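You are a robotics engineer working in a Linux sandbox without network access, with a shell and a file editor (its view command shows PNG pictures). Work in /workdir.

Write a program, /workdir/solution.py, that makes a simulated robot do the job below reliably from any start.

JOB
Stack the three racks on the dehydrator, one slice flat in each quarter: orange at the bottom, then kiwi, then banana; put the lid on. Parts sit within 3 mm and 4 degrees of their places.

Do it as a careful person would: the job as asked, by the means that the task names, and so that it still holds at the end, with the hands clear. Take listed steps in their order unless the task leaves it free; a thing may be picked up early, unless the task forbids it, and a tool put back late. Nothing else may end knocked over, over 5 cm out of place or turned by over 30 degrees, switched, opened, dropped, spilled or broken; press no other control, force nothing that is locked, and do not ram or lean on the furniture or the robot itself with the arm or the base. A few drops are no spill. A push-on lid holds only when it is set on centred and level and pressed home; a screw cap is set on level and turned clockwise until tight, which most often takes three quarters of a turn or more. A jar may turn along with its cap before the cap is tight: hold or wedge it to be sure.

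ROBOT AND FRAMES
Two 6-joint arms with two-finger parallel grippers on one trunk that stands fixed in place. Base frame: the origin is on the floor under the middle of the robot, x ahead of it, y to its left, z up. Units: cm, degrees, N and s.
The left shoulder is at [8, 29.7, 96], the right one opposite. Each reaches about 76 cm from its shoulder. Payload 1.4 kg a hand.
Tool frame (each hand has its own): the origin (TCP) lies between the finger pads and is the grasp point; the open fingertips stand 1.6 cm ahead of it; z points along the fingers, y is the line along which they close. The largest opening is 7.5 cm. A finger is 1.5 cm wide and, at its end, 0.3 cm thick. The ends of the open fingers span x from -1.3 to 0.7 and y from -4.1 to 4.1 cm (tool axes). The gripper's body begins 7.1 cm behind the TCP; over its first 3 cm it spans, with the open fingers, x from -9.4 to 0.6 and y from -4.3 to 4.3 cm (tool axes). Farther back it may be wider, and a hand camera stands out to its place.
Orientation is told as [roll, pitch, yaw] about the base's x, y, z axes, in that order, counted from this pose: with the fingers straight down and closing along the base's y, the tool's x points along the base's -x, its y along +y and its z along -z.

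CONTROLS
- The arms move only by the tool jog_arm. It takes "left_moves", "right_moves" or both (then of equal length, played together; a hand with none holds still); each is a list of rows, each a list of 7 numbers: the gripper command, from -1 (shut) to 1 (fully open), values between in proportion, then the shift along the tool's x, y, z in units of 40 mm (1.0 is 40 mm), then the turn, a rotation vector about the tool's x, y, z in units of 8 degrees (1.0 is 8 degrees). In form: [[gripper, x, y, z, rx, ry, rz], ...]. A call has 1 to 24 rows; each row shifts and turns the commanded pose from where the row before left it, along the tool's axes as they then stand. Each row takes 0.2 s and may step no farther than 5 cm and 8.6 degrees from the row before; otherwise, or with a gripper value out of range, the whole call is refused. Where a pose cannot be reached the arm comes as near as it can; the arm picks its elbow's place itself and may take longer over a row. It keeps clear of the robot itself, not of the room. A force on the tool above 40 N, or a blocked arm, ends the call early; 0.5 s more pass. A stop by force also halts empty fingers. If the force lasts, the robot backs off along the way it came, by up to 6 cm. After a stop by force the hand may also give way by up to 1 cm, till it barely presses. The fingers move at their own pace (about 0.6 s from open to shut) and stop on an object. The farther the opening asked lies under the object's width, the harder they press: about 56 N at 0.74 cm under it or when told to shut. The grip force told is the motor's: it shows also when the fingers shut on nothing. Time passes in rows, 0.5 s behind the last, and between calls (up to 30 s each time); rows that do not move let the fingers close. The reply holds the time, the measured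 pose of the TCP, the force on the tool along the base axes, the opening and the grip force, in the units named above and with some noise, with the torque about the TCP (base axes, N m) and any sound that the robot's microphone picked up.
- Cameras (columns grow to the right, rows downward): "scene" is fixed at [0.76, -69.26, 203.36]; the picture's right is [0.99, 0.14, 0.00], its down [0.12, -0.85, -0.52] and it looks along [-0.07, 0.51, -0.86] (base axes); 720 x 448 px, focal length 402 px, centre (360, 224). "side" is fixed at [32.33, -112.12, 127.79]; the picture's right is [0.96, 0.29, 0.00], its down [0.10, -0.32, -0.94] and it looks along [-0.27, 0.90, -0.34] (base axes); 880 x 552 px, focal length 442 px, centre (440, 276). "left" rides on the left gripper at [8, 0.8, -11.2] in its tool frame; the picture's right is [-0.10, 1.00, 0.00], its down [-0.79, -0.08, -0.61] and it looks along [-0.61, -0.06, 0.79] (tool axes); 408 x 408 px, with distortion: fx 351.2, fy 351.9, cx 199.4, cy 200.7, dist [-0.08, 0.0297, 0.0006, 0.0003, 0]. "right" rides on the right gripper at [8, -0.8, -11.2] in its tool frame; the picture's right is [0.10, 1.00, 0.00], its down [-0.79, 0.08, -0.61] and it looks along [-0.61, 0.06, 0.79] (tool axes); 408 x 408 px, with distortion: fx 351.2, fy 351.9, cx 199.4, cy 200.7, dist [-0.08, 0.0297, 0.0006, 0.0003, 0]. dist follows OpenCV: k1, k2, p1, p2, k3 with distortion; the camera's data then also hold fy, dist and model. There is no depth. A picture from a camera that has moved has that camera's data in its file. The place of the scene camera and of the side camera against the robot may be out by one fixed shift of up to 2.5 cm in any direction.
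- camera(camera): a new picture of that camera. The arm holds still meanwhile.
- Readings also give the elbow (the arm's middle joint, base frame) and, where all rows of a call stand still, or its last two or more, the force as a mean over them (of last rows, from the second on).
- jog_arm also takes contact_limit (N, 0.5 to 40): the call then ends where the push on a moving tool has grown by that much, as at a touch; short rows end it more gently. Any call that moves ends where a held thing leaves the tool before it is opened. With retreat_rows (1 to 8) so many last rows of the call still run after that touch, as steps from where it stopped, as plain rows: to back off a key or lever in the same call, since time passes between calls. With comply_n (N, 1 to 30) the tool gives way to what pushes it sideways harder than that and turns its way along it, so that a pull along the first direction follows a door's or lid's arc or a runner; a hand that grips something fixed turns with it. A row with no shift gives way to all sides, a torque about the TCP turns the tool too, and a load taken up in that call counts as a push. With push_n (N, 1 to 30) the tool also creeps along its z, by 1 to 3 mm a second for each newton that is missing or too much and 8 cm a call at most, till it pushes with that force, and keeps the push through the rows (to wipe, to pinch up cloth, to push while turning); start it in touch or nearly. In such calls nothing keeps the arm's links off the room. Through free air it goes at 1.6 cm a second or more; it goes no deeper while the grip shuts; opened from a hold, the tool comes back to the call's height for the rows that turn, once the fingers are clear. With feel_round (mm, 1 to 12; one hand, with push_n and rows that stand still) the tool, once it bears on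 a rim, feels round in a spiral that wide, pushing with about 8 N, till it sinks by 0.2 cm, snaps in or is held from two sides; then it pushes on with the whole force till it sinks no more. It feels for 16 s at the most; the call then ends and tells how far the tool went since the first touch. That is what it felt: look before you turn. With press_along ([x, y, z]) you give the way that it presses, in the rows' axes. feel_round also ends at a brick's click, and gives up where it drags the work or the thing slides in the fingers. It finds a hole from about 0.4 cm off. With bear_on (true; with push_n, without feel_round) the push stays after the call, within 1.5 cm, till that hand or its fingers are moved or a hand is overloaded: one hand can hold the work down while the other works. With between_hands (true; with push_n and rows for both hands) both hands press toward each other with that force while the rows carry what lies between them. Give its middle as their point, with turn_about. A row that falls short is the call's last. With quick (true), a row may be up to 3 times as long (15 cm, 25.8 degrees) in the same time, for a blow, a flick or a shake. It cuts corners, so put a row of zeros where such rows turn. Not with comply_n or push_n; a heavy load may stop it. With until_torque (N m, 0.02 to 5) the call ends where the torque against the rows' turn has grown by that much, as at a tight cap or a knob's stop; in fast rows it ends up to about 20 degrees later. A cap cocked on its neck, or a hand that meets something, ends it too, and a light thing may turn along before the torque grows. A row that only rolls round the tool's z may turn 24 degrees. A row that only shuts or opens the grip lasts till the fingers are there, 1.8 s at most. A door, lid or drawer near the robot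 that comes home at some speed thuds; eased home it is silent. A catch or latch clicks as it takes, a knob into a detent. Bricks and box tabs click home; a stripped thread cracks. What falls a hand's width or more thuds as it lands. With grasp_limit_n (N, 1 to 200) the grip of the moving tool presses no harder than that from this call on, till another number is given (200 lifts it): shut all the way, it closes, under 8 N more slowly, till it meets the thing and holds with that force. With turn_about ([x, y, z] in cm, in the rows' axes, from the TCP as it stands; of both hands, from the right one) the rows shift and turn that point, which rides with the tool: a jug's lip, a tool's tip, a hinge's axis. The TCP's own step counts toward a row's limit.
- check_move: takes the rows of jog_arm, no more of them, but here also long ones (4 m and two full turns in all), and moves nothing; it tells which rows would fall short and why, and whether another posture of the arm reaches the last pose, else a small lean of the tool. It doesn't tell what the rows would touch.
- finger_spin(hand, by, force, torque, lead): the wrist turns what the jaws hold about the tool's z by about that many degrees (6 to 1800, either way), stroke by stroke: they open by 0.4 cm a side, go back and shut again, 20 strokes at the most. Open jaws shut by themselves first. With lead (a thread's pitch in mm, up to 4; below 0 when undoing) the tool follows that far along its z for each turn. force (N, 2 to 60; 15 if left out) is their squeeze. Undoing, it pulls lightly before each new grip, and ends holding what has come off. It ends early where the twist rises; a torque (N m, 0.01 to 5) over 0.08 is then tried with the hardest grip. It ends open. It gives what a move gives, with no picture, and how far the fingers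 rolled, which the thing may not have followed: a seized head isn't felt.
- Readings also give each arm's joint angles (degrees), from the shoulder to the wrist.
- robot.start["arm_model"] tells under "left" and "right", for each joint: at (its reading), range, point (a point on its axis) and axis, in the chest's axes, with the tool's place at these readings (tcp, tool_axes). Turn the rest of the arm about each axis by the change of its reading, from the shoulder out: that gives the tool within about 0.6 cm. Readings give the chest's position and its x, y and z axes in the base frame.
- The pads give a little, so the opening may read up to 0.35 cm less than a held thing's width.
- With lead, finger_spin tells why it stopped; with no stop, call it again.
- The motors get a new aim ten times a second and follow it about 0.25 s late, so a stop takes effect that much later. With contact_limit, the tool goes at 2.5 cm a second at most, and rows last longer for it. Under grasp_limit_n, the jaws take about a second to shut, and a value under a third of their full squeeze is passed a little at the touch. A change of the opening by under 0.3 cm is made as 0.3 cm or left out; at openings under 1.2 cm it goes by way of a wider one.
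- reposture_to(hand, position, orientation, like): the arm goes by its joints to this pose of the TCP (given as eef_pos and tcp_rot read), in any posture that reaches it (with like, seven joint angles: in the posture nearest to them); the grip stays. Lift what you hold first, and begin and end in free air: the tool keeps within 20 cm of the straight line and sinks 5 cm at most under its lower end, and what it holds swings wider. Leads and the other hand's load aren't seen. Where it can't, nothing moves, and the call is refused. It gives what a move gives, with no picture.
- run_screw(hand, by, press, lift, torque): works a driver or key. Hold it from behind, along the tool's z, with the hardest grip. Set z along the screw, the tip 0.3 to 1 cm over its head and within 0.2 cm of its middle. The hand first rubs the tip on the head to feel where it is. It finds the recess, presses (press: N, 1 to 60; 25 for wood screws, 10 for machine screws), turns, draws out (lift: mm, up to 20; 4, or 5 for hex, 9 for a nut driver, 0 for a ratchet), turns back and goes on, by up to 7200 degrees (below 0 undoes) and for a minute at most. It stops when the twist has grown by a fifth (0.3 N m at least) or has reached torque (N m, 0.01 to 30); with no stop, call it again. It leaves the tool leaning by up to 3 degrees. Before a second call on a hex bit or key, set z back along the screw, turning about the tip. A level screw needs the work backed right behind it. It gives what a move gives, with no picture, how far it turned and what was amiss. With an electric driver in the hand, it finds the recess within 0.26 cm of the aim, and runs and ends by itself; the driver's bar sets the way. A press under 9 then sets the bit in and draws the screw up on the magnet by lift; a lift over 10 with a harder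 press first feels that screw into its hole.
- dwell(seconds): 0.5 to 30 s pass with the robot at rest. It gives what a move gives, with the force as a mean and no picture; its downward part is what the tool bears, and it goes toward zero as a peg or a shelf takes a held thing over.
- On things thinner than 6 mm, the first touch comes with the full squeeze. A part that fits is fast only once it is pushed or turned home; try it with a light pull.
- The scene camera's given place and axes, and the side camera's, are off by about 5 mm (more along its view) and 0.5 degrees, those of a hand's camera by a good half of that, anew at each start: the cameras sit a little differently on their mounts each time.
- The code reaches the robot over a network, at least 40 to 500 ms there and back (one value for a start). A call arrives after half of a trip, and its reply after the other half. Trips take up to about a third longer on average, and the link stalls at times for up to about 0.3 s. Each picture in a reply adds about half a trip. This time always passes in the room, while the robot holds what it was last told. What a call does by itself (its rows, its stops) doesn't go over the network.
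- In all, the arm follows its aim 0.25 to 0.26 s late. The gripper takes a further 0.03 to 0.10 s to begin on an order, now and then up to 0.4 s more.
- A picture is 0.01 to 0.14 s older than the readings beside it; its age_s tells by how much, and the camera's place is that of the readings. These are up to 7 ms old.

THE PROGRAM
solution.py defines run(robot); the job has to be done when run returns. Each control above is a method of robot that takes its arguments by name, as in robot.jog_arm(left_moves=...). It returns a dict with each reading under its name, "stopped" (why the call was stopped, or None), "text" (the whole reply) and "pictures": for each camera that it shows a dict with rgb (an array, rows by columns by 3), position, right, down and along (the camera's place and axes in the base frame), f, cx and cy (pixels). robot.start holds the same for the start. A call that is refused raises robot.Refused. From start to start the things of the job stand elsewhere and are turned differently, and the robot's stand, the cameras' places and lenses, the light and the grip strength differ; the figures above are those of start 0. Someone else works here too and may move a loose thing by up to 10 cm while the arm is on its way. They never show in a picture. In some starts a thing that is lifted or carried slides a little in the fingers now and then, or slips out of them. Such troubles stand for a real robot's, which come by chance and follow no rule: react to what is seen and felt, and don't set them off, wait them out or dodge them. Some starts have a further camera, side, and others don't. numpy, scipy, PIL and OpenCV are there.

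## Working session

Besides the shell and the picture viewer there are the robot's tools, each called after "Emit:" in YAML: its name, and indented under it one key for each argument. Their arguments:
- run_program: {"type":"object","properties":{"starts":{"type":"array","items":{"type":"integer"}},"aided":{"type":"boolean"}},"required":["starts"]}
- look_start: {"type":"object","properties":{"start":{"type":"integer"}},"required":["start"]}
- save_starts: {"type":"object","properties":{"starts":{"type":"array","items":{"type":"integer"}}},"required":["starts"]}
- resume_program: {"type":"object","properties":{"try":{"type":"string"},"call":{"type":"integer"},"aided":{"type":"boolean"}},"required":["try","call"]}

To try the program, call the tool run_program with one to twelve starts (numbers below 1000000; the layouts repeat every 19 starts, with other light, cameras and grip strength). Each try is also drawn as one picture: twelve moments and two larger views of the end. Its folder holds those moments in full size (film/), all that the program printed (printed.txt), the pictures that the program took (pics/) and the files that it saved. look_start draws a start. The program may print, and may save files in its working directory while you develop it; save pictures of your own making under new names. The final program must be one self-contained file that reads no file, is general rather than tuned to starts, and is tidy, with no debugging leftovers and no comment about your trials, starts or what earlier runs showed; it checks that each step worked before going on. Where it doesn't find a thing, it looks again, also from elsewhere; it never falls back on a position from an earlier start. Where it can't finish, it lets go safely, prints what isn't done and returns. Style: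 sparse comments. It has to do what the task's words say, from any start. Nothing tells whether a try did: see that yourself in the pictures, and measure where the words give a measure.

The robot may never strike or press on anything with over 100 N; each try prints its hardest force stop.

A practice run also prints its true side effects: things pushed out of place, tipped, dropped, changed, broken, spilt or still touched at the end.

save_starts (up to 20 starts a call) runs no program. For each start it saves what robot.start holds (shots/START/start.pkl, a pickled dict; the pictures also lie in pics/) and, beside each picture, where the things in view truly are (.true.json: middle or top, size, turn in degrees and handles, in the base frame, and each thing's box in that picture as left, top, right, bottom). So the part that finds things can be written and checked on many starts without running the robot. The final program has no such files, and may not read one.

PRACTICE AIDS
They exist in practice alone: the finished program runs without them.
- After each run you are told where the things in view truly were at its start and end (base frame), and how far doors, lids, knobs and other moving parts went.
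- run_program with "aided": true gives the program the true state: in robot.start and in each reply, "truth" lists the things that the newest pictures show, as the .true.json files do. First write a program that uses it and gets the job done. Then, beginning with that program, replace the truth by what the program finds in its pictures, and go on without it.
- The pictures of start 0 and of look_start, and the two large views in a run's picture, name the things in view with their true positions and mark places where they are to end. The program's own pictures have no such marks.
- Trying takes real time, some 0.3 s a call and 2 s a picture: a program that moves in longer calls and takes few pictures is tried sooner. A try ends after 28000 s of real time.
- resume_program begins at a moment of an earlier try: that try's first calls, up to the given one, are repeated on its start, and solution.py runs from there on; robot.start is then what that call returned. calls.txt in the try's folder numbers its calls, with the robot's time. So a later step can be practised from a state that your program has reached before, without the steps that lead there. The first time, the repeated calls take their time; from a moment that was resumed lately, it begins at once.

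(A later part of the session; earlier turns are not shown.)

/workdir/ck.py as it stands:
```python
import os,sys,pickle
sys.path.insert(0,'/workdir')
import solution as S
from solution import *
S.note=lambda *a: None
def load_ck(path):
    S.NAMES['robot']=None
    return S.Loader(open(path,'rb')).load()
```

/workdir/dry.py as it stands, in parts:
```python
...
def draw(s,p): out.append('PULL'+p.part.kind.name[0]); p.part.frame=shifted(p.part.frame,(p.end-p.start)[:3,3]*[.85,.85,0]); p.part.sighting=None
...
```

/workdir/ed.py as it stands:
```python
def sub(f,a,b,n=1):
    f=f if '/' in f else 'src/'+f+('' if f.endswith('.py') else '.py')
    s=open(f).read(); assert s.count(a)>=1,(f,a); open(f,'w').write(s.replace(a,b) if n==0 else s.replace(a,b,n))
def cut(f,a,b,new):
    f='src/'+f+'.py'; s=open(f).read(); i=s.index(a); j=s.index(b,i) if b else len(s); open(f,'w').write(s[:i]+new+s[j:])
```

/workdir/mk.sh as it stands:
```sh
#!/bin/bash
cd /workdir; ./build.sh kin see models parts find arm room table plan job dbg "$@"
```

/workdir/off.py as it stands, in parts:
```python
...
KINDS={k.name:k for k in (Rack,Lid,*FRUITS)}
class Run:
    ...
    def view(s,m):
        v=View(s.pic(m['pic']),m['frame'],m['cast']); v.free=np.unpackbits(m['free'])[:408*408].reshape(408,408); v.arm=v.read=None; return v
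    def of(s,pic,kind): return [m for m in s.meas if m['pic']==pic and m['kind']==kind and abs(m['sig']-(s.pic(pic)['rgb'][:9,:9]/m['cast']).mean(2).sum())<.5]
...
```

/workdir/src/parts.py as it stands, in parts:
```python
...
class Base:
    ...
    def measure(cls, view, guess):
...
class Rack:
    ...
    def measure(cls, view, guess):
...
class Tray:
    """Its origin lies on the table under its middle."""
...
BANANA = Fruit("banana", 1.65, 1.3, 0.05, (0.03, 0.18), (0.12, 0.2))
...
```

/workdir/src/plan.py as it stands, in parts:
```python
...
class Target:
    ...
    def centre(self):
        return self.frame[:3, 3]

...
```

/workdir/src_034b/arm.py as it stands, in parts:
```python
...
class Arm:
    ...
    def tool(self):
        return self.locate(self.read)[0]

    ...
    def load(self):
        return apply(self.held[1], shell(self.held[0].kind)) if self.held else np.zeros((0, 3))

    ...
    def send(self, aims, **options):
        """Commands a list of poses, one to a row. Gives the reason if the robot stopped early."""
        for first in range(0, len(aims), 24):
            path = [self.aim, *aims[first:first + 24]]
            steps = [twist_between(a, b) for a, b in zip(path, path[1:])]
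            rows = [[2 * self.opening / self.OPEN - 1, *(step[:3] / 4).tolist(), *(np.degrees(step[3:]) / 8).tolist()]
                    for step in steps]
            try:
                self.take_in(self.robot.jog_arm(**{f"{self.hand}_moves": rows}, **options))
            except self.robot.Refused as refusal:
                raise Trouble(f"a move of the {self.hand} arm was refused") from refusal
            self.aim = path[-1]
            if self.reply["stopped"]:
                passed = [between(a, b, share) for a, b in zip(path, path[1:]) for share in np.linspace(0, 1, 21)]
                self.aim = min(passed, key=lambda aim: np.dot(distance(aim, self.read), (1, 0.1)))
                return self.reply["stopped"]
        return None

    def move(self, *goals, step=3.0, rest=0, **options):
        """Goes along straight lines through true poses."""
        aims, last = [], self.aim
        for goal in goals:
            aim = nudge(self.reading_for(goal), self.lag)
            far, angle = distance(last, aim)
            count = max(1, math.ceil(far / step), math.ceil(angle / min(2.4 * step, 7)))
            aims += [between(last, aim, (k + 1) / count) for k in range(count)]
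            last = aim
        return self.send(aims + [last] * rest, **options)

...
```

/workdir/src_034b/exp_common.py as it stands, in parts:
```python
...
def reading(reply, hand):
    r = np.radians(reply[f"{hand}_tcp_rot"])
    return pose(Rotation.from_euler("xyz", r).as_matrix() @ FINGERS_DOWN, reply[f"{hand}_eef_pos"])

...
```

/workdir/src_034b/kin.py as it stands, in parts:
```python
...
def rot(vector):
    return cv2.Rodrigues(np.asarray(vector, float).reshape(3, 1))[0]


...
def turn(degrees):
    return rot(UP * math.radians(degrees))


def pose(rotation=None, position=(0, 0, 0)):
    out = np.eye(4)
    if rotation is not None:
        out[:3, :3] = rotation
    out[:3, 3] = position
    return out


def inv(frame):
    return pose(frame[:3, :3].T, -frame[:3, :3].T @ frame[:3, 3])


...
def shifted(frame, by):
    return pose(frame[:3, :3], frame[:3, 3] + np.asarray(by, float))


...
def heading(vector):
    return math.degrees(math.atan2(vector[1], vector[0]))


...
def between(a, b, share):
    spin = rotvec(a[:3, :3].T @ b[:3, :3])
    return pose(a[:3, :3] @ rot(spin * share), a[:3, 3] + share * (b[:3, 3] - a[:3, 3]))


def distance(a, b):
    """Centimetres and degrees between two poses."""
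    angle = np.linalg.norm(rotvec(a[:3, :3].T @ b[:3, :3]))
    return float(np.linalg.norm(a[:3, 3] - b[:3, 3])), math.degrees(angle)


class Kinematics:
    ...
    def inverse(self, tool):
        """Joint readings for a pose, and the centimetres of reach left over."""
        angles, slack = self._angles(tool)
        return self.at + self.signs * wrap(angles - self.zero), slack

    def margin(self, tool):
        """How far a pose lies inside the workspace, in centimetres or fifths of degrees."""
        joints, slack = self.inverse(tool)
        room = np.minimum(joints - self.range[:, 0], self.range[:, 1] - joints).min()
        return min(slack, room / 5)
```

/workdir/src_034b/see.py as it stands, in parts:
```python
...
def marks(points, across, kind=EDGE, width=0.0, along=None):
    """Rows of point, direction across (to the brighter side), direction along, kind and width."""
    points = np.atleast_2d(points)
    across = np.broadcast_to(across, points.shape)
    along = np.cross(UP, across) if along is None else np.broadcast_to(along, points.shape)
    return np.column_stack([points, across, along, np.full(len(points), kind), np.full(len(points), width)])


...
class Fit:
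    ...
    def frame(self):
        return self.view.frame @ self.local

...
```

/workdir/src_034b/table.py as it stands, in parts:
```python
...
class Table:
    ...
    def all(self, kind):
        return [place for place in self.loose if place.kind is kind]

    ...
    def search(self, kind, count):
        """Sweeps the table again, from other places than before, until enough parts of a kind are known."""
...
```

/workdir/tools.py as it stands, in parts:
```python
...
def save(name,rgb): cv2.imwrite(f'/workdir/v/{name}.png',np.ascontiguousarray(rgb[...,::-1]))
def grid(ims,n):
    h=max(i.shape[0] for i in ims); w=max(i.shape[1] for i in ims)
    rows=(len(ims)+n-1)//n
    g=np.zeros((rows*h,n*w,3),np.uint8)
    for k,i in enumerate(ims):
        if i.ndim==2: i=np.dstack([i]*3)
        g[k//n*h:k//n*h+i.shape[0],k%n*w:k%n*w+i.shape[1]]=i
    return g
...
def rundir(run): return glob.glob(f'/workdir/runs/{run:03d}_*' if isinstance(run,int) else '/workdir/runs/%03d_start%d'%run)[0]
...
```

```bash
cd /workdir && python3 - <<'E'
import pickle
L=pickle.load(open('runs/037_start126/log.pkl','rb'))
for i in (429,430,431,433,434,441,442):
    r=L[i][2]; print(i,[l[:400] for l in r['text'].split('\n') if not l.startswith(('right','left_ft','left_f','left_g','chest','time','left_tcp'))][:6])
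print([k for k in L[430][2]])
E
python3 - <<'E'
import pickle,glob,re,collections
c=collections.Counter(); ex={}
for f in sorted(glob.glob('/workdir/runs/0[23]*/log.pkl')):
    if int(f.split('/')[-2][:3])<28: continue
    try: L=pickle.load(open(f,'rb'))
    except Exception as e: continue
    for i,(n,k,r) in enumerate(L):
        if n!='jog_arm': continue
        for l in r['text'].split('\n'):
            if l.startswith(('right_','left_','chest','time')): continue
            key=re.sub(r'-?[\d.]+','N',l)[:140]; c[key]+=1; ex.setdefault(key,[]).append((f.split('/')[-2],i))
for k,v in c.most_common(): print(v,k,ex[k][:8] if v<40 else '')
E
```

```text
429 ['left_eef_pos: [48.77, -19.3, 78.19]', 'left_joint angles: [48.8, 83.5, 0.0, 19.0, 38.2, 88.3, -2.9]', 'left_elbow: [24.6, 8.8, 99.01]', "left joints allow a turn about the tool's z of: [110.0, -120.0]"]
430 ['left_eef_pos: [48.03, -18.13, 86.51]', 'left_joint angles: [48.6, 73.9, 0.0, 19.4, 47.7, 88.3, -3.0]', 'left_elbow: [24.1, 9.49, 103.29]', 'left hand out of reach, approached as far as the arm can: row 5 (row 5: the arm is stretched; short by 1.0 cm and 0.0 degrees)', "left joints allow a turn about the tool's z of: [110.0, -120.0]"]
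431 ['left_eef_pos: [48.43, -17.91, 87.09]', 'left_joint angles: [48.2, 74.8, 0.0, 16.5, 49.2, 88.4, -2.7]', 'left_elbow: [24.3, 9.51, 102.91]', 'left hand out of reach, approached as far as the arm can: row 2 (row 2: the arm is stretched; short by 0.7 cm and 1.0 degrees)', "left joints allow a turn about the tool's z of: [110.0, -120.0]"]
433 ['left_eef_pos: [48.56, -17.75, 86.67]', 'left_joint angles: [48.1, 75.1, 0.0, 16.5, 49.2, 88.5, -2.7]', 'left_elbow: [24.4, 9.52, 102.81]', 'left hand out of reach, approached as far as the arm can: row 2 (row 2: the arm is stretched; short by 0.6 cm and 0.0 degrees)', "left joints allow a turn about the tool's z of: [110.0, -120.0]"]
434 ['left_eef_pos: [48.3, -15.06, 86.46]', 'left_joint angles: [47.1, 59.7, 0.0, 47.6, 33.4, 91.0, -0.3]', 'left_elbow: [22.9, 11.77, 109.31]', "left joints allow a turn about the tool's z of: [120.0, -120.0]"]
441 ['left_eef_pos: [20.75, -15.29, 79.97]', 'left_joint angles: [65.4, 38.1, 0.0, 101.5, 11.0, 61.3, -41.6]', 'left_elbow: [13.59, 13.41, 116.81]', "left hand out of reach, approached as far as the arm can: row 19 (row 19: the arm would meet the robot's body; short by 0.3 cm and 1.0 degrees)", "left joints allow a turn about the tool's z of: [0.0, -160.0]"]
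442 ['left_eef_pos: [20.79, -15.29, 79.95]', 'left_joint angles: [65.4, 38.1, 0.0, 101.8, 10.7, 61.3, -41.7]', 'left_elbow: [13.59, 13.41, 116.81]', "left hand out of reach, approached as far as the arm can: row 1 (row 1: the arm would meet the robot's body; short by 0.5 cm and 1.0 degrees)", "left joints allow a turn about the tool's z of: [0.0, -160.0]"]
['stopped', 'text', 'time', 'left_eef_pos', 'left_tcp_rot', 'left_ft_force', 'left_ft_torque', 'left_finger_gap', 'left_grasp_force', 'left_joint angles', 'left_elbow', 'left hand out of reach, approached as far as the arm can', 'right_eef_pos', 'right_tcp_rot', 'right_ft_force', 'right_ft_torque', 'right_finger_gap', 'right_grasp_force', 'right_joint angles', 'right_elbow', "left joints allow a turn about the tool's z of", 'chest position', 'chest axes', 'truth', 'pictures']
26426 left joints allow a turn about the tool's z of: [N, N] 
7968 right joints allow a turn about the tool's z of: [N, N] 
308 stops so far: N, the hardest at N N 
99 stopped in row N (left hand): the force on the tool changed by as much as was asked; the commanded pose now lies on the row's line, as far a 
56 stopped in row N (left hand): the held thing left the tool; the commanded pose is now the measured one 
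28 left hand out of reach, approached as far as the arm can: row N (row N: joint N at its end (N is at the shoulder); short by N cm and N degre [('037_start126', 453), ('037_start126', 456), ('037_start126', 459), ('037_start126', 462), ('037_start126', 465), ('037_start126', 468), ('037_start126', 471), ('037_start126', 474)]
19 stopped in row N (right hand): the held thing left the tool; the commanded pose is now the measured one [('029_start41', 328), ('029_start41', 350), ('033_start48', 99), ('033_start48', 120), ('034_start67', 279), ('034_start69', 670), ('034_start69', 1022), ('035_start88', 239)]
7 left hand out of reach, approached as far as the arm can: row N (row N: the arm would meet the robot's body; short by N cm and N degrees) [('037_start126', 441), ('037_start126', 442), ('037_start126', 443), ('037_start126', 445), ('037_start126', 519), ('037_start126', 532), ('037_start126', 535)]
4 heard: thud [('028_start33', 469), ('037_start126', 444), ('037_start86', 627), ('037_start88', 942)]
4 left hand out of reach, approached as far as the arm can: row N (row N: the arm is stretched; short by N cm and N degrees) [('030_start3', 183), ('037_start126', 430), ('037_start126', 431), ('037_start126', 433)]
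1 stopped in row N (left hand): the force on the tool passed its limit at N N (the readings are from after the stop); the commanded pose is no [('028_start33', 303)]
1 stopped in row N (right hand): the force on the tool changed by as much as was asked; the commanded pose now lies on the row's line, as far  [('028_start4', 494)]
1 right hand out of reach, approached as far as the arm can: row N (row N: the arm would meet the other arm; short by N cm and N degrees) [('037_start126', 529)]
```

```bash
cd /workdir && cat > n4.py <<'E'
from ck import *
np.set_printoptions(precision=2,suppress=True,linewidth=200)
job=load_ck('runs/037_start126/ck415.pkl'); a=job.left
L=pickle.load(open('runs/037_start126/log.pkl','rb'))
print(a.kin.range)
def step(T,row): return T@pose(rot(np.radians(np.array(row[4:])*8)),np.array(row[1:4])*4)
for i in range(418,436):
    if L[i][0]=='jog_arm': r=reading(L[i][2],'left'); print(i,a.kin.inverse(r),L[i][2]['left_joint angles'][3])
T=reading(L[429][2],'left')
for row in L[430][1]['left_moves'][:8]:
    T=step(T,row); print(T[:3,3],a.kin.inverse(T)[1])
A=reading(L[429][2],'left')
for i,n in ((430,5),(431,2),(433,2),(434,9)):
    B=reading(L[i-1][2],'left')
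    for row in L[i][1]['left_moves'][:n]: A=step(A,row);B=step(B,row)
    print(i,A[:3,3],B[:3,3],L[i][2]['left_eef_pos'], a.kin.inverse(A)[1], a.kin.inverse(B)[1])
print(L[430][2]['left hand out of reach, approached as far as the arm can'])
L=pickle.load(open('runs/030_start3/log.pkl','rb'))
for i in (181,182,183,184): print(a.kin.inverse(reading(L[i][2],'left')),L[i][2].get('left hand out of reach, approached as far as the arm can'))
E
python3 n4.py
```

```text
[[-148.  173.]
 [ -88.  118.]
 [   2.  175.]
 [ -88.   88.]
 [   2.  178.]
 [-118.  118.]]
418 (array([49.66, 60.16, 58.33, 22.31, 89.31, -2.19]), np.float64(3.8536070429700544)) 58.5
420 (array([48.91, 75.26, 35.95, 29.29, 89.05, -2.6 ]), np.float64(0.9642075827980605)) 36.2
421 (array([48.89, 74.67, 38.22, 28.53, 88.73, -2.58]), np.float64(1.1709158300257485)) 38.6
422 (array([48.85, 73.35, 40.35, 26.72, 88.55, -2.96]), np.float64(1.3831102949713099)) 40.6
423 (array([48.85, 80.76, 27.73, 31.12, 88.7 , -2.93]), np.float64(0.3827286139072754)) 27.7
424 (array([48.92, 87.52, 14.38, 38.7 , 88.97, -2.83]), np.float64(0.0007550235997726418)) 18.5
425 (array([49.  , 84.94, 19.97, 35.58, 89.05, -2.85]), np.float64(0.07570524164197678)) 20.7
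426 (array([48.92, 84.73, 20.38, 35.4 , 88.73, -2.99]), np.float64(0.08593168060203737)) 20.7
427 (array([48.86, 85.3 , 18.6 , 36.62, 88.49, -2.8 ]), np.float64(0.0460350302901773)) 19.2
428 (array([48.91, 85.14, 19.36, 36.03, 88.39, -2.92]), np.float64(0.061589702431504634)) 20.9
429 (array([48.85, 84.37, 17.17, 39.19, 88.39, -2.81]), np.float64(0.02282013006110617)) 19.0
430 (array([48.64, 74.37, 18.38, 48.18, 88.27, -2.99]), np.float64(0.04193658979411197)) 19.4
431 (array([48.26, 76.08, 13.76, 50.69, 88.41, -2.65]), np.float64(-0.02595960997464175)) 16.5
433 (array([48.11, 76.49, 13.76, 50.57, 88.56, -2.62]), np.float64(-0.015001410352276423)) 16.5
434 (array([47.12, 59.69, 47.51, 33.4 , 91.  , -0.36]), np.float64(2.221594320118996)) 47.6
435 (array([47.2 , 60.22, 45.65, 34.54, 91.2 ,  0.01]), np.float64(1.984319026336479)) 45.7
[ 49.08 -19.27  80.26] -0.17840290616207
[ 48.58 -18.68  82.21] 0.3401761139182753
[ 48.59 -18.67  84.18] 0.02468526000046012
[ 48.09 -18.09  86.13] 0.37402263811741676
[ 48.1  -18.09  88.1 ] -0.10239653415909089
[ 47.61 -17.52  90.05] 0.07157930747725061
[ 47.13 -16.95  92.  ] 0.15883936498794782
[ 46.65 -16.4   93.95] 0.15042370319255127
430 [ 48.1  -18.09  88.1 ] [ 48.1  -18.09  88.1 ] [48.03, -18.13, 86.51] -0.10239653415909089 -0.10239653415909089
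431 [ 49.15 -17.6   88.21] [ 49.09 -17.65  86.61] [48.43, -17.91, 87.09] -0.45978605872362976 -0.31747856737161584Traceback (most recent call last):
  File "/workdir/n4.py", line 14, in <module>
    B=reading(L[i-1][2],'left')
  File "/workdir/solution.py", line 809, in reading
    spin = Rotation.from_euler("xyz", reply[f"{hand}_tcp_rot"], degrees=True).as_matrix()
                                      ~~~~~^^^^^^^^^^^^^^^^^^^
KeyError: 'left_tcp_rot'
```

```bash
cd /workdir && cat > n4.py <<'E'
from ck import *
import re
np.set_printoptions(precision=2,suppress=True,linewidth=200)
def step(T,row): return T@pose(rot(np.radians(np.array(row[4:])*8)),np.array(row[1:4])*4)
for run in ('037_start126','030_start3'):
  L=pickle.load(open('runs/%s/log.pkl'%run,'rb'))
  for h in ('left','right'):
    key=h+' hand out of reach, approached as far as the arm can'
    idx=[i for i,(n,k,r) in enumerate(L) if h+'_moves' in k]
    for p,i,j in zip(idx,idx[1:],idx[2:]):
        if key in L[i][2] and key not in L[j][2] and not L[j][2]['stopped']:
            n=int(re.search(r'row (\d+)',L[i][2][key])[1])
            A=reading(L[p][2],h)
            for row in L[i][1][h+'_moves'][:n]: A=step(A,row)
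            B=reading(L[i][2],h); d0=distance(A,B)
            for row in L[j][1][h+'_moves']: A=step(A,row);B=step(B,row)
            R=reading(L[j][2],h)
            print(run,i,key in L[p][2],L[i][2][key][:100],np.array(d0),'A',np.array(distance(A,R)),'B',np.array(distance(B,R)))
E
python3 n4.py | head -30
```

```text
037_start126 433 True row 2 (row 2: the arm is stretched; short by 0.6 cm and 0.0 degrees) [0.76 0.4 ] A [0.99 0.46] B [0.46 0.56]
037_start126 443 True row 1 (row 1: the arm would meet the robot's body; short by 0.5 cm and 1.0 degrees) [0.49 1.  ] A [1.22 2.65] B [0.76 2.1 ]
037_start126 445 False row 3 (row 3: the arm would meet the robot's body; short by 2.3 cm and 4.0 degrees) [2.81 4.4 ] A [2.87 4.09] B [0.36 1.63]
037_start126 497 True row 2 (row 2: joint 4 at its end (1 is at the shoulder); short by 2.1 cm and 3.0 degrees) [1.95 2.86] A [1.95 2.86] B [0. 0.]
037_start126 511 True row 3 (row 3: joint 4 at its end (1 is at the shoulder); short by 2.1 cm and 4.0 degrees) [1.92 4.22] A [1.88 3.84] B [0.11 0.44]
037_start126 519 True row 7 (row 7: the arm would meet the robot's body; short by 2.8 cm and 7.0 degrees) [3.54 7.49] A [4.39 7.3 ] B [0.54 1.  ]
037_start126 523 False row 6 (row 6: joint 4 at its end (1 is at the shoulder); short by 2.2 cm and 4.0 degrees) [2.55 4.58] A [2.55 4.71] B [0.46 0.89]
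037_start126 535 True row 1 (row 1: the arm would meet the robot's body; short by 1.3 cm and 6.0 degrees) [1.15 6.19] A [2.69 6.52] B [0.45 1.13]
037_start126 529 False row 3 (row 3: the arm would meet the other arm; short by 2.4 cm and 5.0 degrees) [2.5  5.13] A [2.15 5.69] B [0.32 0.73]
030_start3 183 False row 2 (row 2: the arm is stretched; short by 1.3 cm and 1.0 degrees) [3.38 4.63] A [2.21 3.24] B [0.21 1.63]
```

```bash
cd /workdir && python3 - <<'E'
from ed import *
sub('arm','''                return self.reply["stopped"]
        return None
''','''                return self.reply["stopped"]
            if "out of reach" in self.reply["text"]:
                self.aim = self.read
                return "out of reach"
        return None
''')
sub('arm','''            aims += [between(last, aim, (k + 1) / count) for k in range(count)]
            last = aim
        return self.send(aims + [last] * rest, **options)''','''            aims += [self.kin.unstretched(between(last, aim, (k + 1) / count)) for k in range(count)]
            last = aims[-1]
        return self.send(aims + [last] * rest, **options)''')
sub('kin','''    def margin(self, tool):''','''    def unstretched(self, tool):
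        """A pose drawn in by what the arm is too short for it."""
        return shifted(tool, turn(heading(tool[:3, 3] - self.foot))[:, 0] * min(self.inverse(tool)[1] - 0.05, 0))

    def margin(self, tool):''')
E
./mk.sh; cat sh.py; python3 sh.py 037 69 115 122 124 129 137 118; cat > n5.py <<'E'
from ck import *
import glob
np.set_printoptions(precision=1,suppress=True,linewidth=200)
L=pickle.load(open('runs/037_start69/log.pkl','rb'))
cks=sorted(int(p.split('ck')[-1][:-4]) for p in glob.glob('runs/037_start69/ck*.pkl'))
for c in cks[1:-7]:
    job=load_ck('runs/037_start69/ck%d.pkl'%c)
    print(c,job.tray.centre,round(job.tray.yaw,1),[p.centre[:2] for p in job.all(BANANA)],'T',[(t['name'][:8],t['centre'][:2]) for t in L[c][2].get('truth',[]) if 'tray' in t['name'] or 'banana' in t['name'] and t['centre'][2]<76 and t['centre'][1]>-25])
E
python3 n5.py | cut -c1-260 | sed 's/array//g'
```

```text
2380 ../solution.py
from off import *
import sys
run=(int(sys.argv[1]),int(sys.argv[2])); R=Run(run); ims=[]
for pic in map(int,sys.argv[3:]):
    im=cv2.resize(R.pic(pic)['rgb'],None,fx=1.25,fy=1.25,interpolation=cv2.INTER_CUBIC); info=[]
    for kind in KINDS.values():
        for m in R.of(pic,kind.name):
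            v=R.view(m); F=m['fit'][0] if m['fit'] else m['guess']; L=inv(v.frame)@F; eye=inv(L)[:3,3]; col=(0,255,0) if m['fit'] else (255,0,0)
            pts=np.vstack([circle(1.3,2.65),square_marks(8.1,.6,1)[:,:3]]) if kind is Rack else kind.marks(eye) if kind is Lid else kind.marks(eye,kind.width)
            draw(v,L,pts,col,im,z=1.25); info.append(kind.name[0]+(':%.2f/%d'%m['fit'][1:3] if m['fit'] else ':-'))
    print(pic,*info); cv2.putText(im,str(pic),(5,20),0,.6,(255,0,0),2); ims.append(im[:380])
save('g',grid(ims,3))
115 b:0.90/43 b:- b:- b:0.82/36
122 b:0.73/35 b:0.73/35
124 b:0.77/37 b:- b:0.78/31
129 b:- b:- b:- b:- b:-
137 b:0.88/42
118 r:0.92/243 b:-
60 [ 53.  -27.   73.1] 89.2 [([ 45.5, -30.4]), ([ 45.4, -37.7]), ([ 43.6, -24.4]), ([ 44.1, -18.2])] T [('banana s', [42.7, -17.5]), ('banana s', [42.6, -23.7])]
105 [ 53.  -27.   73.1] 89.2 [([ 45.4, -30.3]), ([ 45.3, -37.7]), ([ 43.5, -24.3]), ([ 44. , -18.1])] T [('banana s', [42.7, -17.5]), ('banana s', [42.6, -23.7])]
109 [ 53.  -27.   73.1] 89.2 [([ 45.4, -30.3]), ([ 45.3, -37.7]), ([ 43.6, -24.4]), ([ 44. , -18.2])] T [('banana s', [42.7, -17.5]), ('banana s', [42.6, -23.7])]
131 [ 53.  -27.   73.3] 89.2 [([ 45.4, -30.3]), ([ 45.3, -37.7]), ([ 43.5, -24.4]), ([ 44. , -18.2])] T [('banana s', [42.7, -17.5]), ('banana s', [42.6, -23.7])]
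153 [ 53.  -27.   73.3] 89.2 [([ 45.3, -30.2]), ([ 45.1, -37.6]), ([ 43.4, -24.3]), ([ 43.8, -18.2])] T [('banana s', [42.7, -17.5]), ('banana s', [42.6, -23.7])]
176 [ 53.  -27.   73.3] 89.2 [([ 45.6, -30.1]), ([ 45.5, -37.5]), ([ 43.7, -24.2]), ([ 44.2, -17.9])] T [('banana s', [42.7, -17.5]), ('banana s', [42.6, -23.7])]
202 [ 53.  -27.   73.2] 89.2 [([ 45.5, -30.2]), ([ 45.4, -37.5]), ([ 43.6, -24.2]), ([ 44.2, -18. ])] T [('banana s', [42.7, -17.5]), ('banana s', [42.6, -23.7])]
222 [ 53.  -27.1  73.2] 89.2 [([ 45.5, -30.2]), ([ 45.4, -37.5]), ([ 43.6, -24.2]), ([ 44.2, -18. ])] T [('banana s', [42.7, -17.5]), ('banana s', [42.6, -23.7])]
251 [ 53.  -27.1  73.3] 89.2 [([ 45.5, -30.1]), ([ 45.4, -37.5]), ([ 43.6, -24.2]), ([ 44.1, -18. ])] T [('banana s', [42.7, -17.5]), ('banana s', [42.6, -23.7])]
273 [ 53.  -27.1  73.3] 89.2 [([ 45.5, -30.2]), ([ 45.4, -37.5]), ([ 43.6, -24.2]), ([ 44.1, -18. ])] T [('banana s', [42.7, -17.5]), ('banana s', [42.6, -23.7])]
277 [ 53.  -27.1  73.3] 89.2 [([ 45.5, -30.2]), ([ 45.4, -37.5]), ([ 43.6, -24.2]), ([ 44.1, -18. ])] T [('banana s', [42.7, -17.5]), ('banana s', [42.6, -23.7])]
307 [ 53.  -27.1  73.3] 89.2 [([ 45.5, -30.2]), ([ 45.4, -37.6]), ([ 43.6, -24.2]), ([ 42.9, -18.3])] T [('banana s', [42.7, -17.5]), ('banana s', [42.6, -23.7])]
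338 [ 53.  -27.1  73.2] 89.2 [([ 44.2, -29.7]), ([ 44.1, -37.1]), ([ 43.6, -24.3]), ([ 42.8, -18.3])] T [('banana s', [42.7, -17.5]), ('banana s', [42.6, -23.7])]
375 [ 53.  -27.1  73.2] 89.2 [([ 44.1, -30.2]), ([ 43.9, -37.5]), ([ 42.1, -24.2]), ([ 42.7, -18.3])] T [('banana s', [42.7, -17.5]), ('banana s', [42.6, -23.7])]
395 [ 53.  -27.1  73. ] 88.8 [([ 44.1, -30.2]), ([ 43.9, -37.5]), ([ 42.1, -24.2]), ([ 42.8, -18.2])] T [('banana s', [42.7, -17.5]), ('banana s', [42.6, -23.7])]
420 [ 53.  -26.6  73. ] 89.0 [([ 45.9, -29.7]), ([ 43.9, -37.5]), ([ 43.8, -23.5]), ([ 44. , -17.5])] T [('banana s', [42.7, -17.5]), ('banana s', [42.6, -23.7])]
441 [ 53.  -26.6  73. ] 89.0 [([ 45.9, -29.7]), ([ 43.9, -37.5]), ([ 43.8, -23.5]), ([ 43.9, -17.5])] T [('banana s', [42.7, -17.5]), ('banana s', [42.6, -23.7])]
472 [ 53.  -26.6  73. ] 89.0 [([ 45.9, -29.7]), ([ 43.9, -37.5]), ([ 43.8, -23.5]), ([ 43.9, -17.5])] T [('banana s', [42.7, -17.5]), ('banana s', [42.6, -23.7])]
486 [ 53.  -26.6  73. ] 89.0 [([ 45.9, -29.7]), ([ 43.9, -37.5]), ([ 43.8, -23.5]), ([ 43.9, -17.5])] T [('banana s', [42.7, -17.5]), ('banana s', [42.6, -23.7])]
517 [ 53.  -26.6  73. ] 89.0 [([ 45.9, -29.8]), ([ 43.9, -37.6]), ([ 43.8, -23.5]), ([ 43.9, -17.5])] T [('banana s', [42.7, -17.5]), ('banana s', [42.6, -23.7])]
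521 [ 53.  -26.6  73. ] 89.0 [([ 45.9, -29.8]), ([ 43.9, -37.5]), ([ 43.8, -23.5]), ([ 43.9, -17.5])] T [('banana s', [42.7, -17.5]), ('banana s', [42.6, -23.7])]
558 [ 53.  -26.6  73. ] 89.0 [([ 43.8, -29.7]), ([ 43.7, -23.6]), ([ 43.8, -17.6]), ([51.4, -2.1])] T [('banana s', [42.7, -17.5]), ('banana s', [42.6, -23.7])]
574 [ 53.  -26.5  73.2] 88.9 [([ 43.8, -29.7]), ([ 43.9, -23.3]), ([ 44. , -17.5]), ([51.4, -2.1])] T [('banana s', [42.7, -17.6]), ('banana s', [42.6, -23.8])]
610 [ 53.  -26.5  73.2] 88.9 [([ 43.8, -23.3]), ([ 44. , -17.5]), ([51.4, -2.1]), ([ 41.6, -24.2]), ([51.6,  6.7])] T [('banana s', [42.8, -17.5]), ('banana s', [42.7, -23.7])]
614 [ 53.  -26.5  73.3] 88.9 [([ 42.4, -24.4]), ([ 42.7, -18.4]), ([51.4, -2.1]), ([51.6,  6.7])] T [('banana s', [42.8, -17.5]), ('banana s', [42.7, -23.7])]
641 [ 52.8 -26.7  73.3] 88.9 [([ 43.5, -23.5]), ([51.4, -2.1]), ([51.6,  6.7])] T [('banana s', [42.8, -17.8]), ('banana s', [42.8, -23.8])]
662 [ 51.3 -27.4  73.3] 89.1 [([ 43.1, -24.4]), ([51.4, -2.1]), ([51.6,  6.7]), ([ 43.3, -18.5])] T [('banana s', [43.7, -17.7]), ('banana s', [43.5, -23.7])]
680 [ 51.3 -27.4  73.3] 89.1 [([ 43.8, -24.3]), ([51.4, -2.1]), ([51.6,  6.7]), ([ 47.7, -16.8])] T [('banana s', [46.8, -16.3]), ('banana s', [43.5, -23.7])]
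699 [ 51.3 -27.4  73.3] 89.1 [([ 44.8, -23.7]), ([51.4, -2.2]), ([51.6,  6.6]), ([60.6,  6.3])] T [('banana s', [43.5, -23.7])]
703 [ 51.3 -27.4  73.3] 89.1 [([ 43.9, -24.4]), ([51.4, -2.2]), ([51.6,  6.6]), ([60.6,  6.3])] T [('banana s', [43.5, -23.7])]
```

View /workdir/v/g.png

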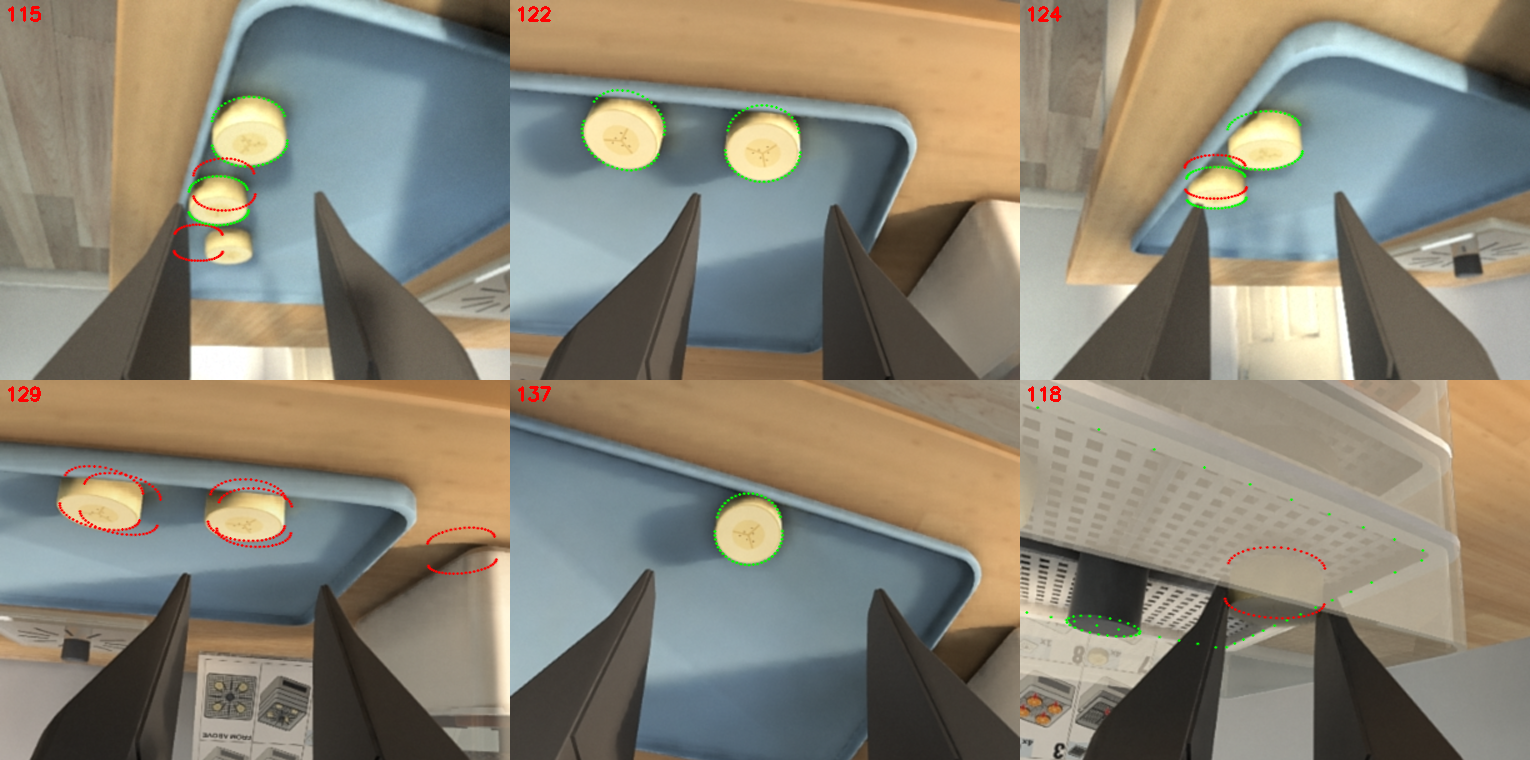

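```bash
cd /workdir; grep -n "unstretched\|out of reach" src/*.py | cut -c1-120; sed -n '/^class Tray/,/^class Fruit/p' src/parts.py; sed -n '/^class Fit/,$p' src/see.py; sed -n '/^def spot_tray/,/^def [a-z]/p' src/find.py; cat off.py
```

```text
src/arm.py:112:            if "out of reach" in self.reply["text"]:
src/arm.py:114:                return "out of reach"
src/arm.py:124:            aims += [self.kin.unstretched(between(last, aim, (k + 1) / count)) for k in range(count)]
src/job.py:391:            raise Trouble(f"the {Base.name} is out of reach")
src/job.py:394:            raise Trouble(f"the {kind.name} is out of reach")
src/kin.py:154:    def unstretched(self, tool):
class Tray:
    """Its origin lies on the table under its middle."""

    name, origin, floor, top = "tray", 0.0, 0.5, 1.3
    half = np.array([15.6, 11.1])
    solids = [block(*half, floor, floor=True), *fence(*half, 0.7, top)]

    @staticmethod
    def colour(rgb):
        red, green = np.moveaxis(hue(rgb), -1, 0)
        return (red < -0.09) & (green < -0.05)

    @classmethod
    def marks(cls, eye):
        """The outline: the foot of the walls that face the eye and the top of the others."""
        rows = square_marks(1, 0, -1, span=0.8, count=25)
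        rows[:, :2] *= cls.half
        rows[:, 2] = np.where(np.sum((eye - rows[:, :3]) * rows[:, 3:6], axis=1) < 0, 0.3, cls.top)
        return rows

    @classmethod
    def measure(cls, view, guess):
        blueness = 100 - 60 * hue(smooth(view.rgb, 0.7) / 255 + 0.03).sum(axis=2)
        fit = Fit(view.tinted(blueness), inv(view.frame) @ guess, [0.3, 0.3, 0.01], [0.02, 0.02, 0.3])
        for reach in (18, 9, 4):
            fit.refine(cls.marks(fit.eye), reach, limit=1.2, uneven=0.08)
        return fit if fit.share > 0.5 and fit.count >= 8 else None


class Fruit:
class Fit:
    """The pose of a thing in a camera's axes, refined on the marks of its model."""

    def __init__(self, view, local, slack_cm=2.0, slack_deg=4.0):
        self.view, self.local, self.guess = view, local, local
        self.prior = np.diag(np.concatenate([np.full(3, slack_cm), np.radians(slack_deg) * np.ones(3)]) ** -2.0)
        self.info = np.zeros((6, 6))
        self.share, self.count = 0.0, 0

    @property
    def eye(self):
        return inv(self.local)[:3, 3]

    @property
    def frame(self):
        return self.view.frame @ self.local

    def turned(self, degrees):
        """The same fit, told for the part turned about its upright."""
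        spin = np.kron(np.eye(2), turn(degrees))
        self.local, self.info = self.local @ pose(turn(degrees)), spin.T @ self.info @ spin
        return self

    def turned_toward(self, yaw, period):
        spin = yaw - heading(self.frame[:3, 0])
        return self.turned(spin - wrap(spin, period))

    def refine(self, rows, reach, limit=None, faint=0.06, uneven=0.0):
        """Searches `reach` pixels and `limit` cm round each mark; the part may differ from its model by `uneven` cm."""
        if not len(rows):
            self.share, self.count = 0.0, 0
            return self
        normal, found, contrast, visible = trace(self.view, self.local, rows, reach, limit)
        keep = contrast > faint
        points, normal, found = rows[keep, :3], normal[keep], found[keep]
        trust = np.minimum(contrast[keep] / (2.5 * faint), 1.0)

        def misfit(local):
            return np.sum(normal * (self.view.pixels(apply(local, points)) - found), axis=1)

        uneven *= self.view.focal[0] / np.linalg.norm(self.eye)
        for spread in np.geomspace(max(reach / 2, 0.6, uneven), max(reach / 6, 0.5, uneven), 5):
            error = misfit(self.local)
            slope = np.column_stack([(misfit(nudge(self.local, d)) - error) / 1e-4 for d in np.eye(6) * 1e-4])
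            weight = trust / (1 + (error / spread) ** 2) ** 2
            weight *= min(1.0, 60 / max(weight.sum(), 1)) / spread ** 2
            self.info = slope.T @ (slope * weight[:, None])
            pull = slope.T @ (weight * error) + self.prior @ twist_between(self.guess, self.local)
            self.local = nudge(self.local, -np.linalg.solve(self.info + self.prior, pull))
        self.count = int(np.sum(np.abs(misfit(self.local)) < math.hypot(0.9, uneven)))
        self.share = self.count / max(int(visible.sum()), 1)
        return self
def spot_tray(views, centre, half):
    """The rough pose in which the tray covers most of the blue round a point on the table, or None."""
    blue = known = 0
    for view in views:
        above = Overhead(view, centre + 0.9 * UP, half)
        blue, known = blue + Tray.colour(above.rgb) * above.known, known + above.known
    votes = (blue - 0.3 * known) / np.maximum(known, 1) * CELL ** 2
    grid, yaws = level_grid(np.arange(-78, 79) * CELL), np.arange(0, 180, 2)
    areas = np.array([correlate(votes, (abs(grid @ turn(yaw))[..., :2] < Tray.half).all(axis=2)) for yaw in yaws])
    for cell, point in above.peaks(areas.max(axis=0), 60, 6):
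        return pose(turn(yaws[areas[:, cell[0], cell[1]].argmax()]), point - 0.9 * UP)
    return None
from tools import *
def note(*a): pass
G=lib('kin','see','models','parts','find','arm','room','table','plan','job'); G['note']=note; globals().update(G)
KINDS={k.name:k for k in (Rack,Lid,*FRUITS)}
class Run:
    def __init__(s,run):
        s.log=log(run); s.meas=pickle.load(open(rundir(run)+'/meas.pkl','rb'))
        s.calls=[i for i,l in enumerate(s.log) if l[0]=='camera']
    def pic(s,i): n,k,r=s.log[s.calls[i]]; return r['pictures'][k['camera']]
    def truth(s,i):
        r=s.log[s.calls[i]][2]
        return r.get('truth') or s.log[s.calls[i]-1][2].get('truth',[])
    def last(s,i): return [l for l in s.log[:s.calls[i]] if l[0]!='camera'][-1][2]
    def view(s,m):
        v=View(s.pic(m['pic']),m['frame'],m['cast']); v.free=np.unpackbits(m['free'])[:408*408].reshape(408,408); v.arm=v.read=None; return v
    def of(s,pic,kind): return [m for m in s.meas if m['pic']==pic and m['kind']==kind and abs(m['sig']-(s.pic(pic)['rgb'][:9,:9]/m['cast']).mean(2).sum())<.5]
def tframe(t,kind): return pose(turn(t['yaw']),[*t['centre'][:2],(sum(t['foot_top_z'])-t['size'][2])/2+kind.origin])
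def true_in_room(R,pic,name):
    """true frames of slices in the room frame of this picture, by way of the rack fit"""
    m=[m for m in R.of(pic,'rack') if m['fit']]
    if not m: return None,[]
    m=m[-1]; F=m['fit'][0]; T=R.truth(pic); racks=[t for t in T if 'rack' in t['name'] and t['centre'][2]>80]
    if not racks: return None,[]
    r=tframe(max(racks,key=lambda t:t['centre'][2]),Rack); d=heading(F[:3,0])-heading(r[:3,0]); r=r@pose(turn(d-wrap(d,90)))
    return R.view(m),[F@inv(r)@tframe(t,KINDS[name]) for t in T if name in t['name'] and t['centre'][2]>r[2,3]]
```

```bash
cd /workdir && cat > n6.py <<'E'
import sys,glob
from off import *
import ck
np.set_printoptions(precision=1,suppress=True,linewidth=200)
run=(int(sys.argv[1]),int(sys.argv[2])); R=Run(run); d=rundir(run)
cks=sorted(int(p.split('ck')[-1][:-4]) for p in glob.glob(d+'/ck*.pkl'))
ims=[]
for pic in map(int,sys.argv[3:]):
    job=ck.load_ck(d+'/ck%d.pkl'%max(c for c in cks if c<R.calls[pic]))
    m=[m for k in KINDS for m in R.of(pic,k)][0]; v=R.view(m); g=job.tray.frame.copy(); g[2,3]=job.height
    fit=Tray.measure(v,g)
    im=cv2.resize(R.pic(pic)['rgb'],None,fx=1.25,fy=1.25,interpolation=cv2.INTER_CUBIC)
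    L=inv(v.frame)@g; draw(v,L,Tray.marks(inv(L)[:3,3]),(255,0,0),im,z=1.25)
    if fit: draw(v,fit.local,Tray.marks(fit.eye),(0,255,0),im,z=1.25)
    print(pic,fit and (round(fit.share,2),fit.count,(fit.frame-g)[:3,3]))
    cv2.putText(im,str(pic),(5,20),0,.6,(255,0,0),2); ims.append(im[:400])
save('g',grid(ims,3))
E
python3 n6.py 37 69 115 116 122 124 129 137; sed -n '/^def trace/,/^class Fit/p' src/see.py
```

```text
115 (0.81, 38, array([ 0. ,  0.1, -0. ]))
116 None
122 None
124 (0.96, 66, array([-0.2, -0.2, -0. ]))
129 None
137 None
def trace(view, local, rows, reach, limit=None):
    """Searches across each mark. Gives the normals, the pixels found, their contrast and what was in view."""
    points = rows[:, :3]
    here = view.pixels(apply(local, points))
    along = view.pixels(apply(local, points + 0.1 * rows[:, 6:9])) - here
    along /= np.linalg.norm(along, axis=1, keepdims=True) + 1e-9
    normal = along[:, ::-1] * [1, -1]
    scale = 10 * np.sum(normal * (view.pixels(apply(local, points + 0.1 * rows[:, 3:6])) - here), axis=1)
    normal *= np.where(scale < 0, -1, 1)[:, None]
    scale = np.abs(scale)
    kind = rows[:, 9]
    gap = np.where(kind == LINE, np.maximum(rows[:, 10] * scale, 1.8), 1.25)
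    steps = np.arange(-reach - 0.5, reach + 0.6, 0.5)
    offsets = steps[None, :, None] + gap[:, None, None] * np.array([-0.8, -0.35, 0, 0.35, 0.8])
    spots = here[:, None, None] + offsets[..., None] * normal[:, None, None]
    shown = view.sample(view.free, spots).all(axis=2)
    taps = sum(view.sample(view.rgb, spots + t * along[:, None, None]) for t in (-0.8, 0, 0.8)) / 3
    before, middle, after = taps[:, :, 0], taps[:, :, 1:-1].mean(axis=2), taps[:, :, -1]
    step = (after - before).mean(axis=2)
    dip = (after + before - 2 * middle).mean(axis=2) / 2
    change = np.sqrt(((after - before) ** 2).mean(axis=2))
    level = (after + before).mean(axis=(1, 2)) / 2 + 15
    answer = np.choose(kind.astype(int)[:, None], [step, dip, change]) / level[:, None]
    peaks = np.zeros_like(shown)
    peaks[:, 1:-1] = (answer[:, 1:-1] >= answer[:, :-2]) & (answer[:, 1:-1] > answer[:, 2:])
    if limit is not None:
        peaks &= np.abs(steps) <= np.maximum(limit * scale, 1)[:, None]
    merit = np.where(peaks & shown, answer * np.exp(-0.4 * (steps / reach) ** 2), 0)
    best = np.clip(merit.argmax(axis=1), 1, len(steps) - 2)
    left, top, right = (answer[np.arange(len(rows)), best + k] for k in (-1, 0, 1))
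    offset = steps[best] + 0.25 * np.clip((right - left) / np.maximum(2 * top - left - right, 1e-6), -1, 1)
    contrast = np.where(merit.max(axis=1) > 0, top, 0)
    visible = shown[:, len(steps) // 2] & ((kind != LINE) | (rows[:, 10] * scale > 0.9))
    return normal, here + offset[:, None] * normal, contrast * visible, visible


def nudge(frame, twist):
    return frame @ pose(rot(twist[3:]), twist[:3])


def twist_between(a, b):
    step = inv(a) @ b
    return np.concatenate([step[:3, 3], rotvec(step[:3, :3])])


class Fit:
```

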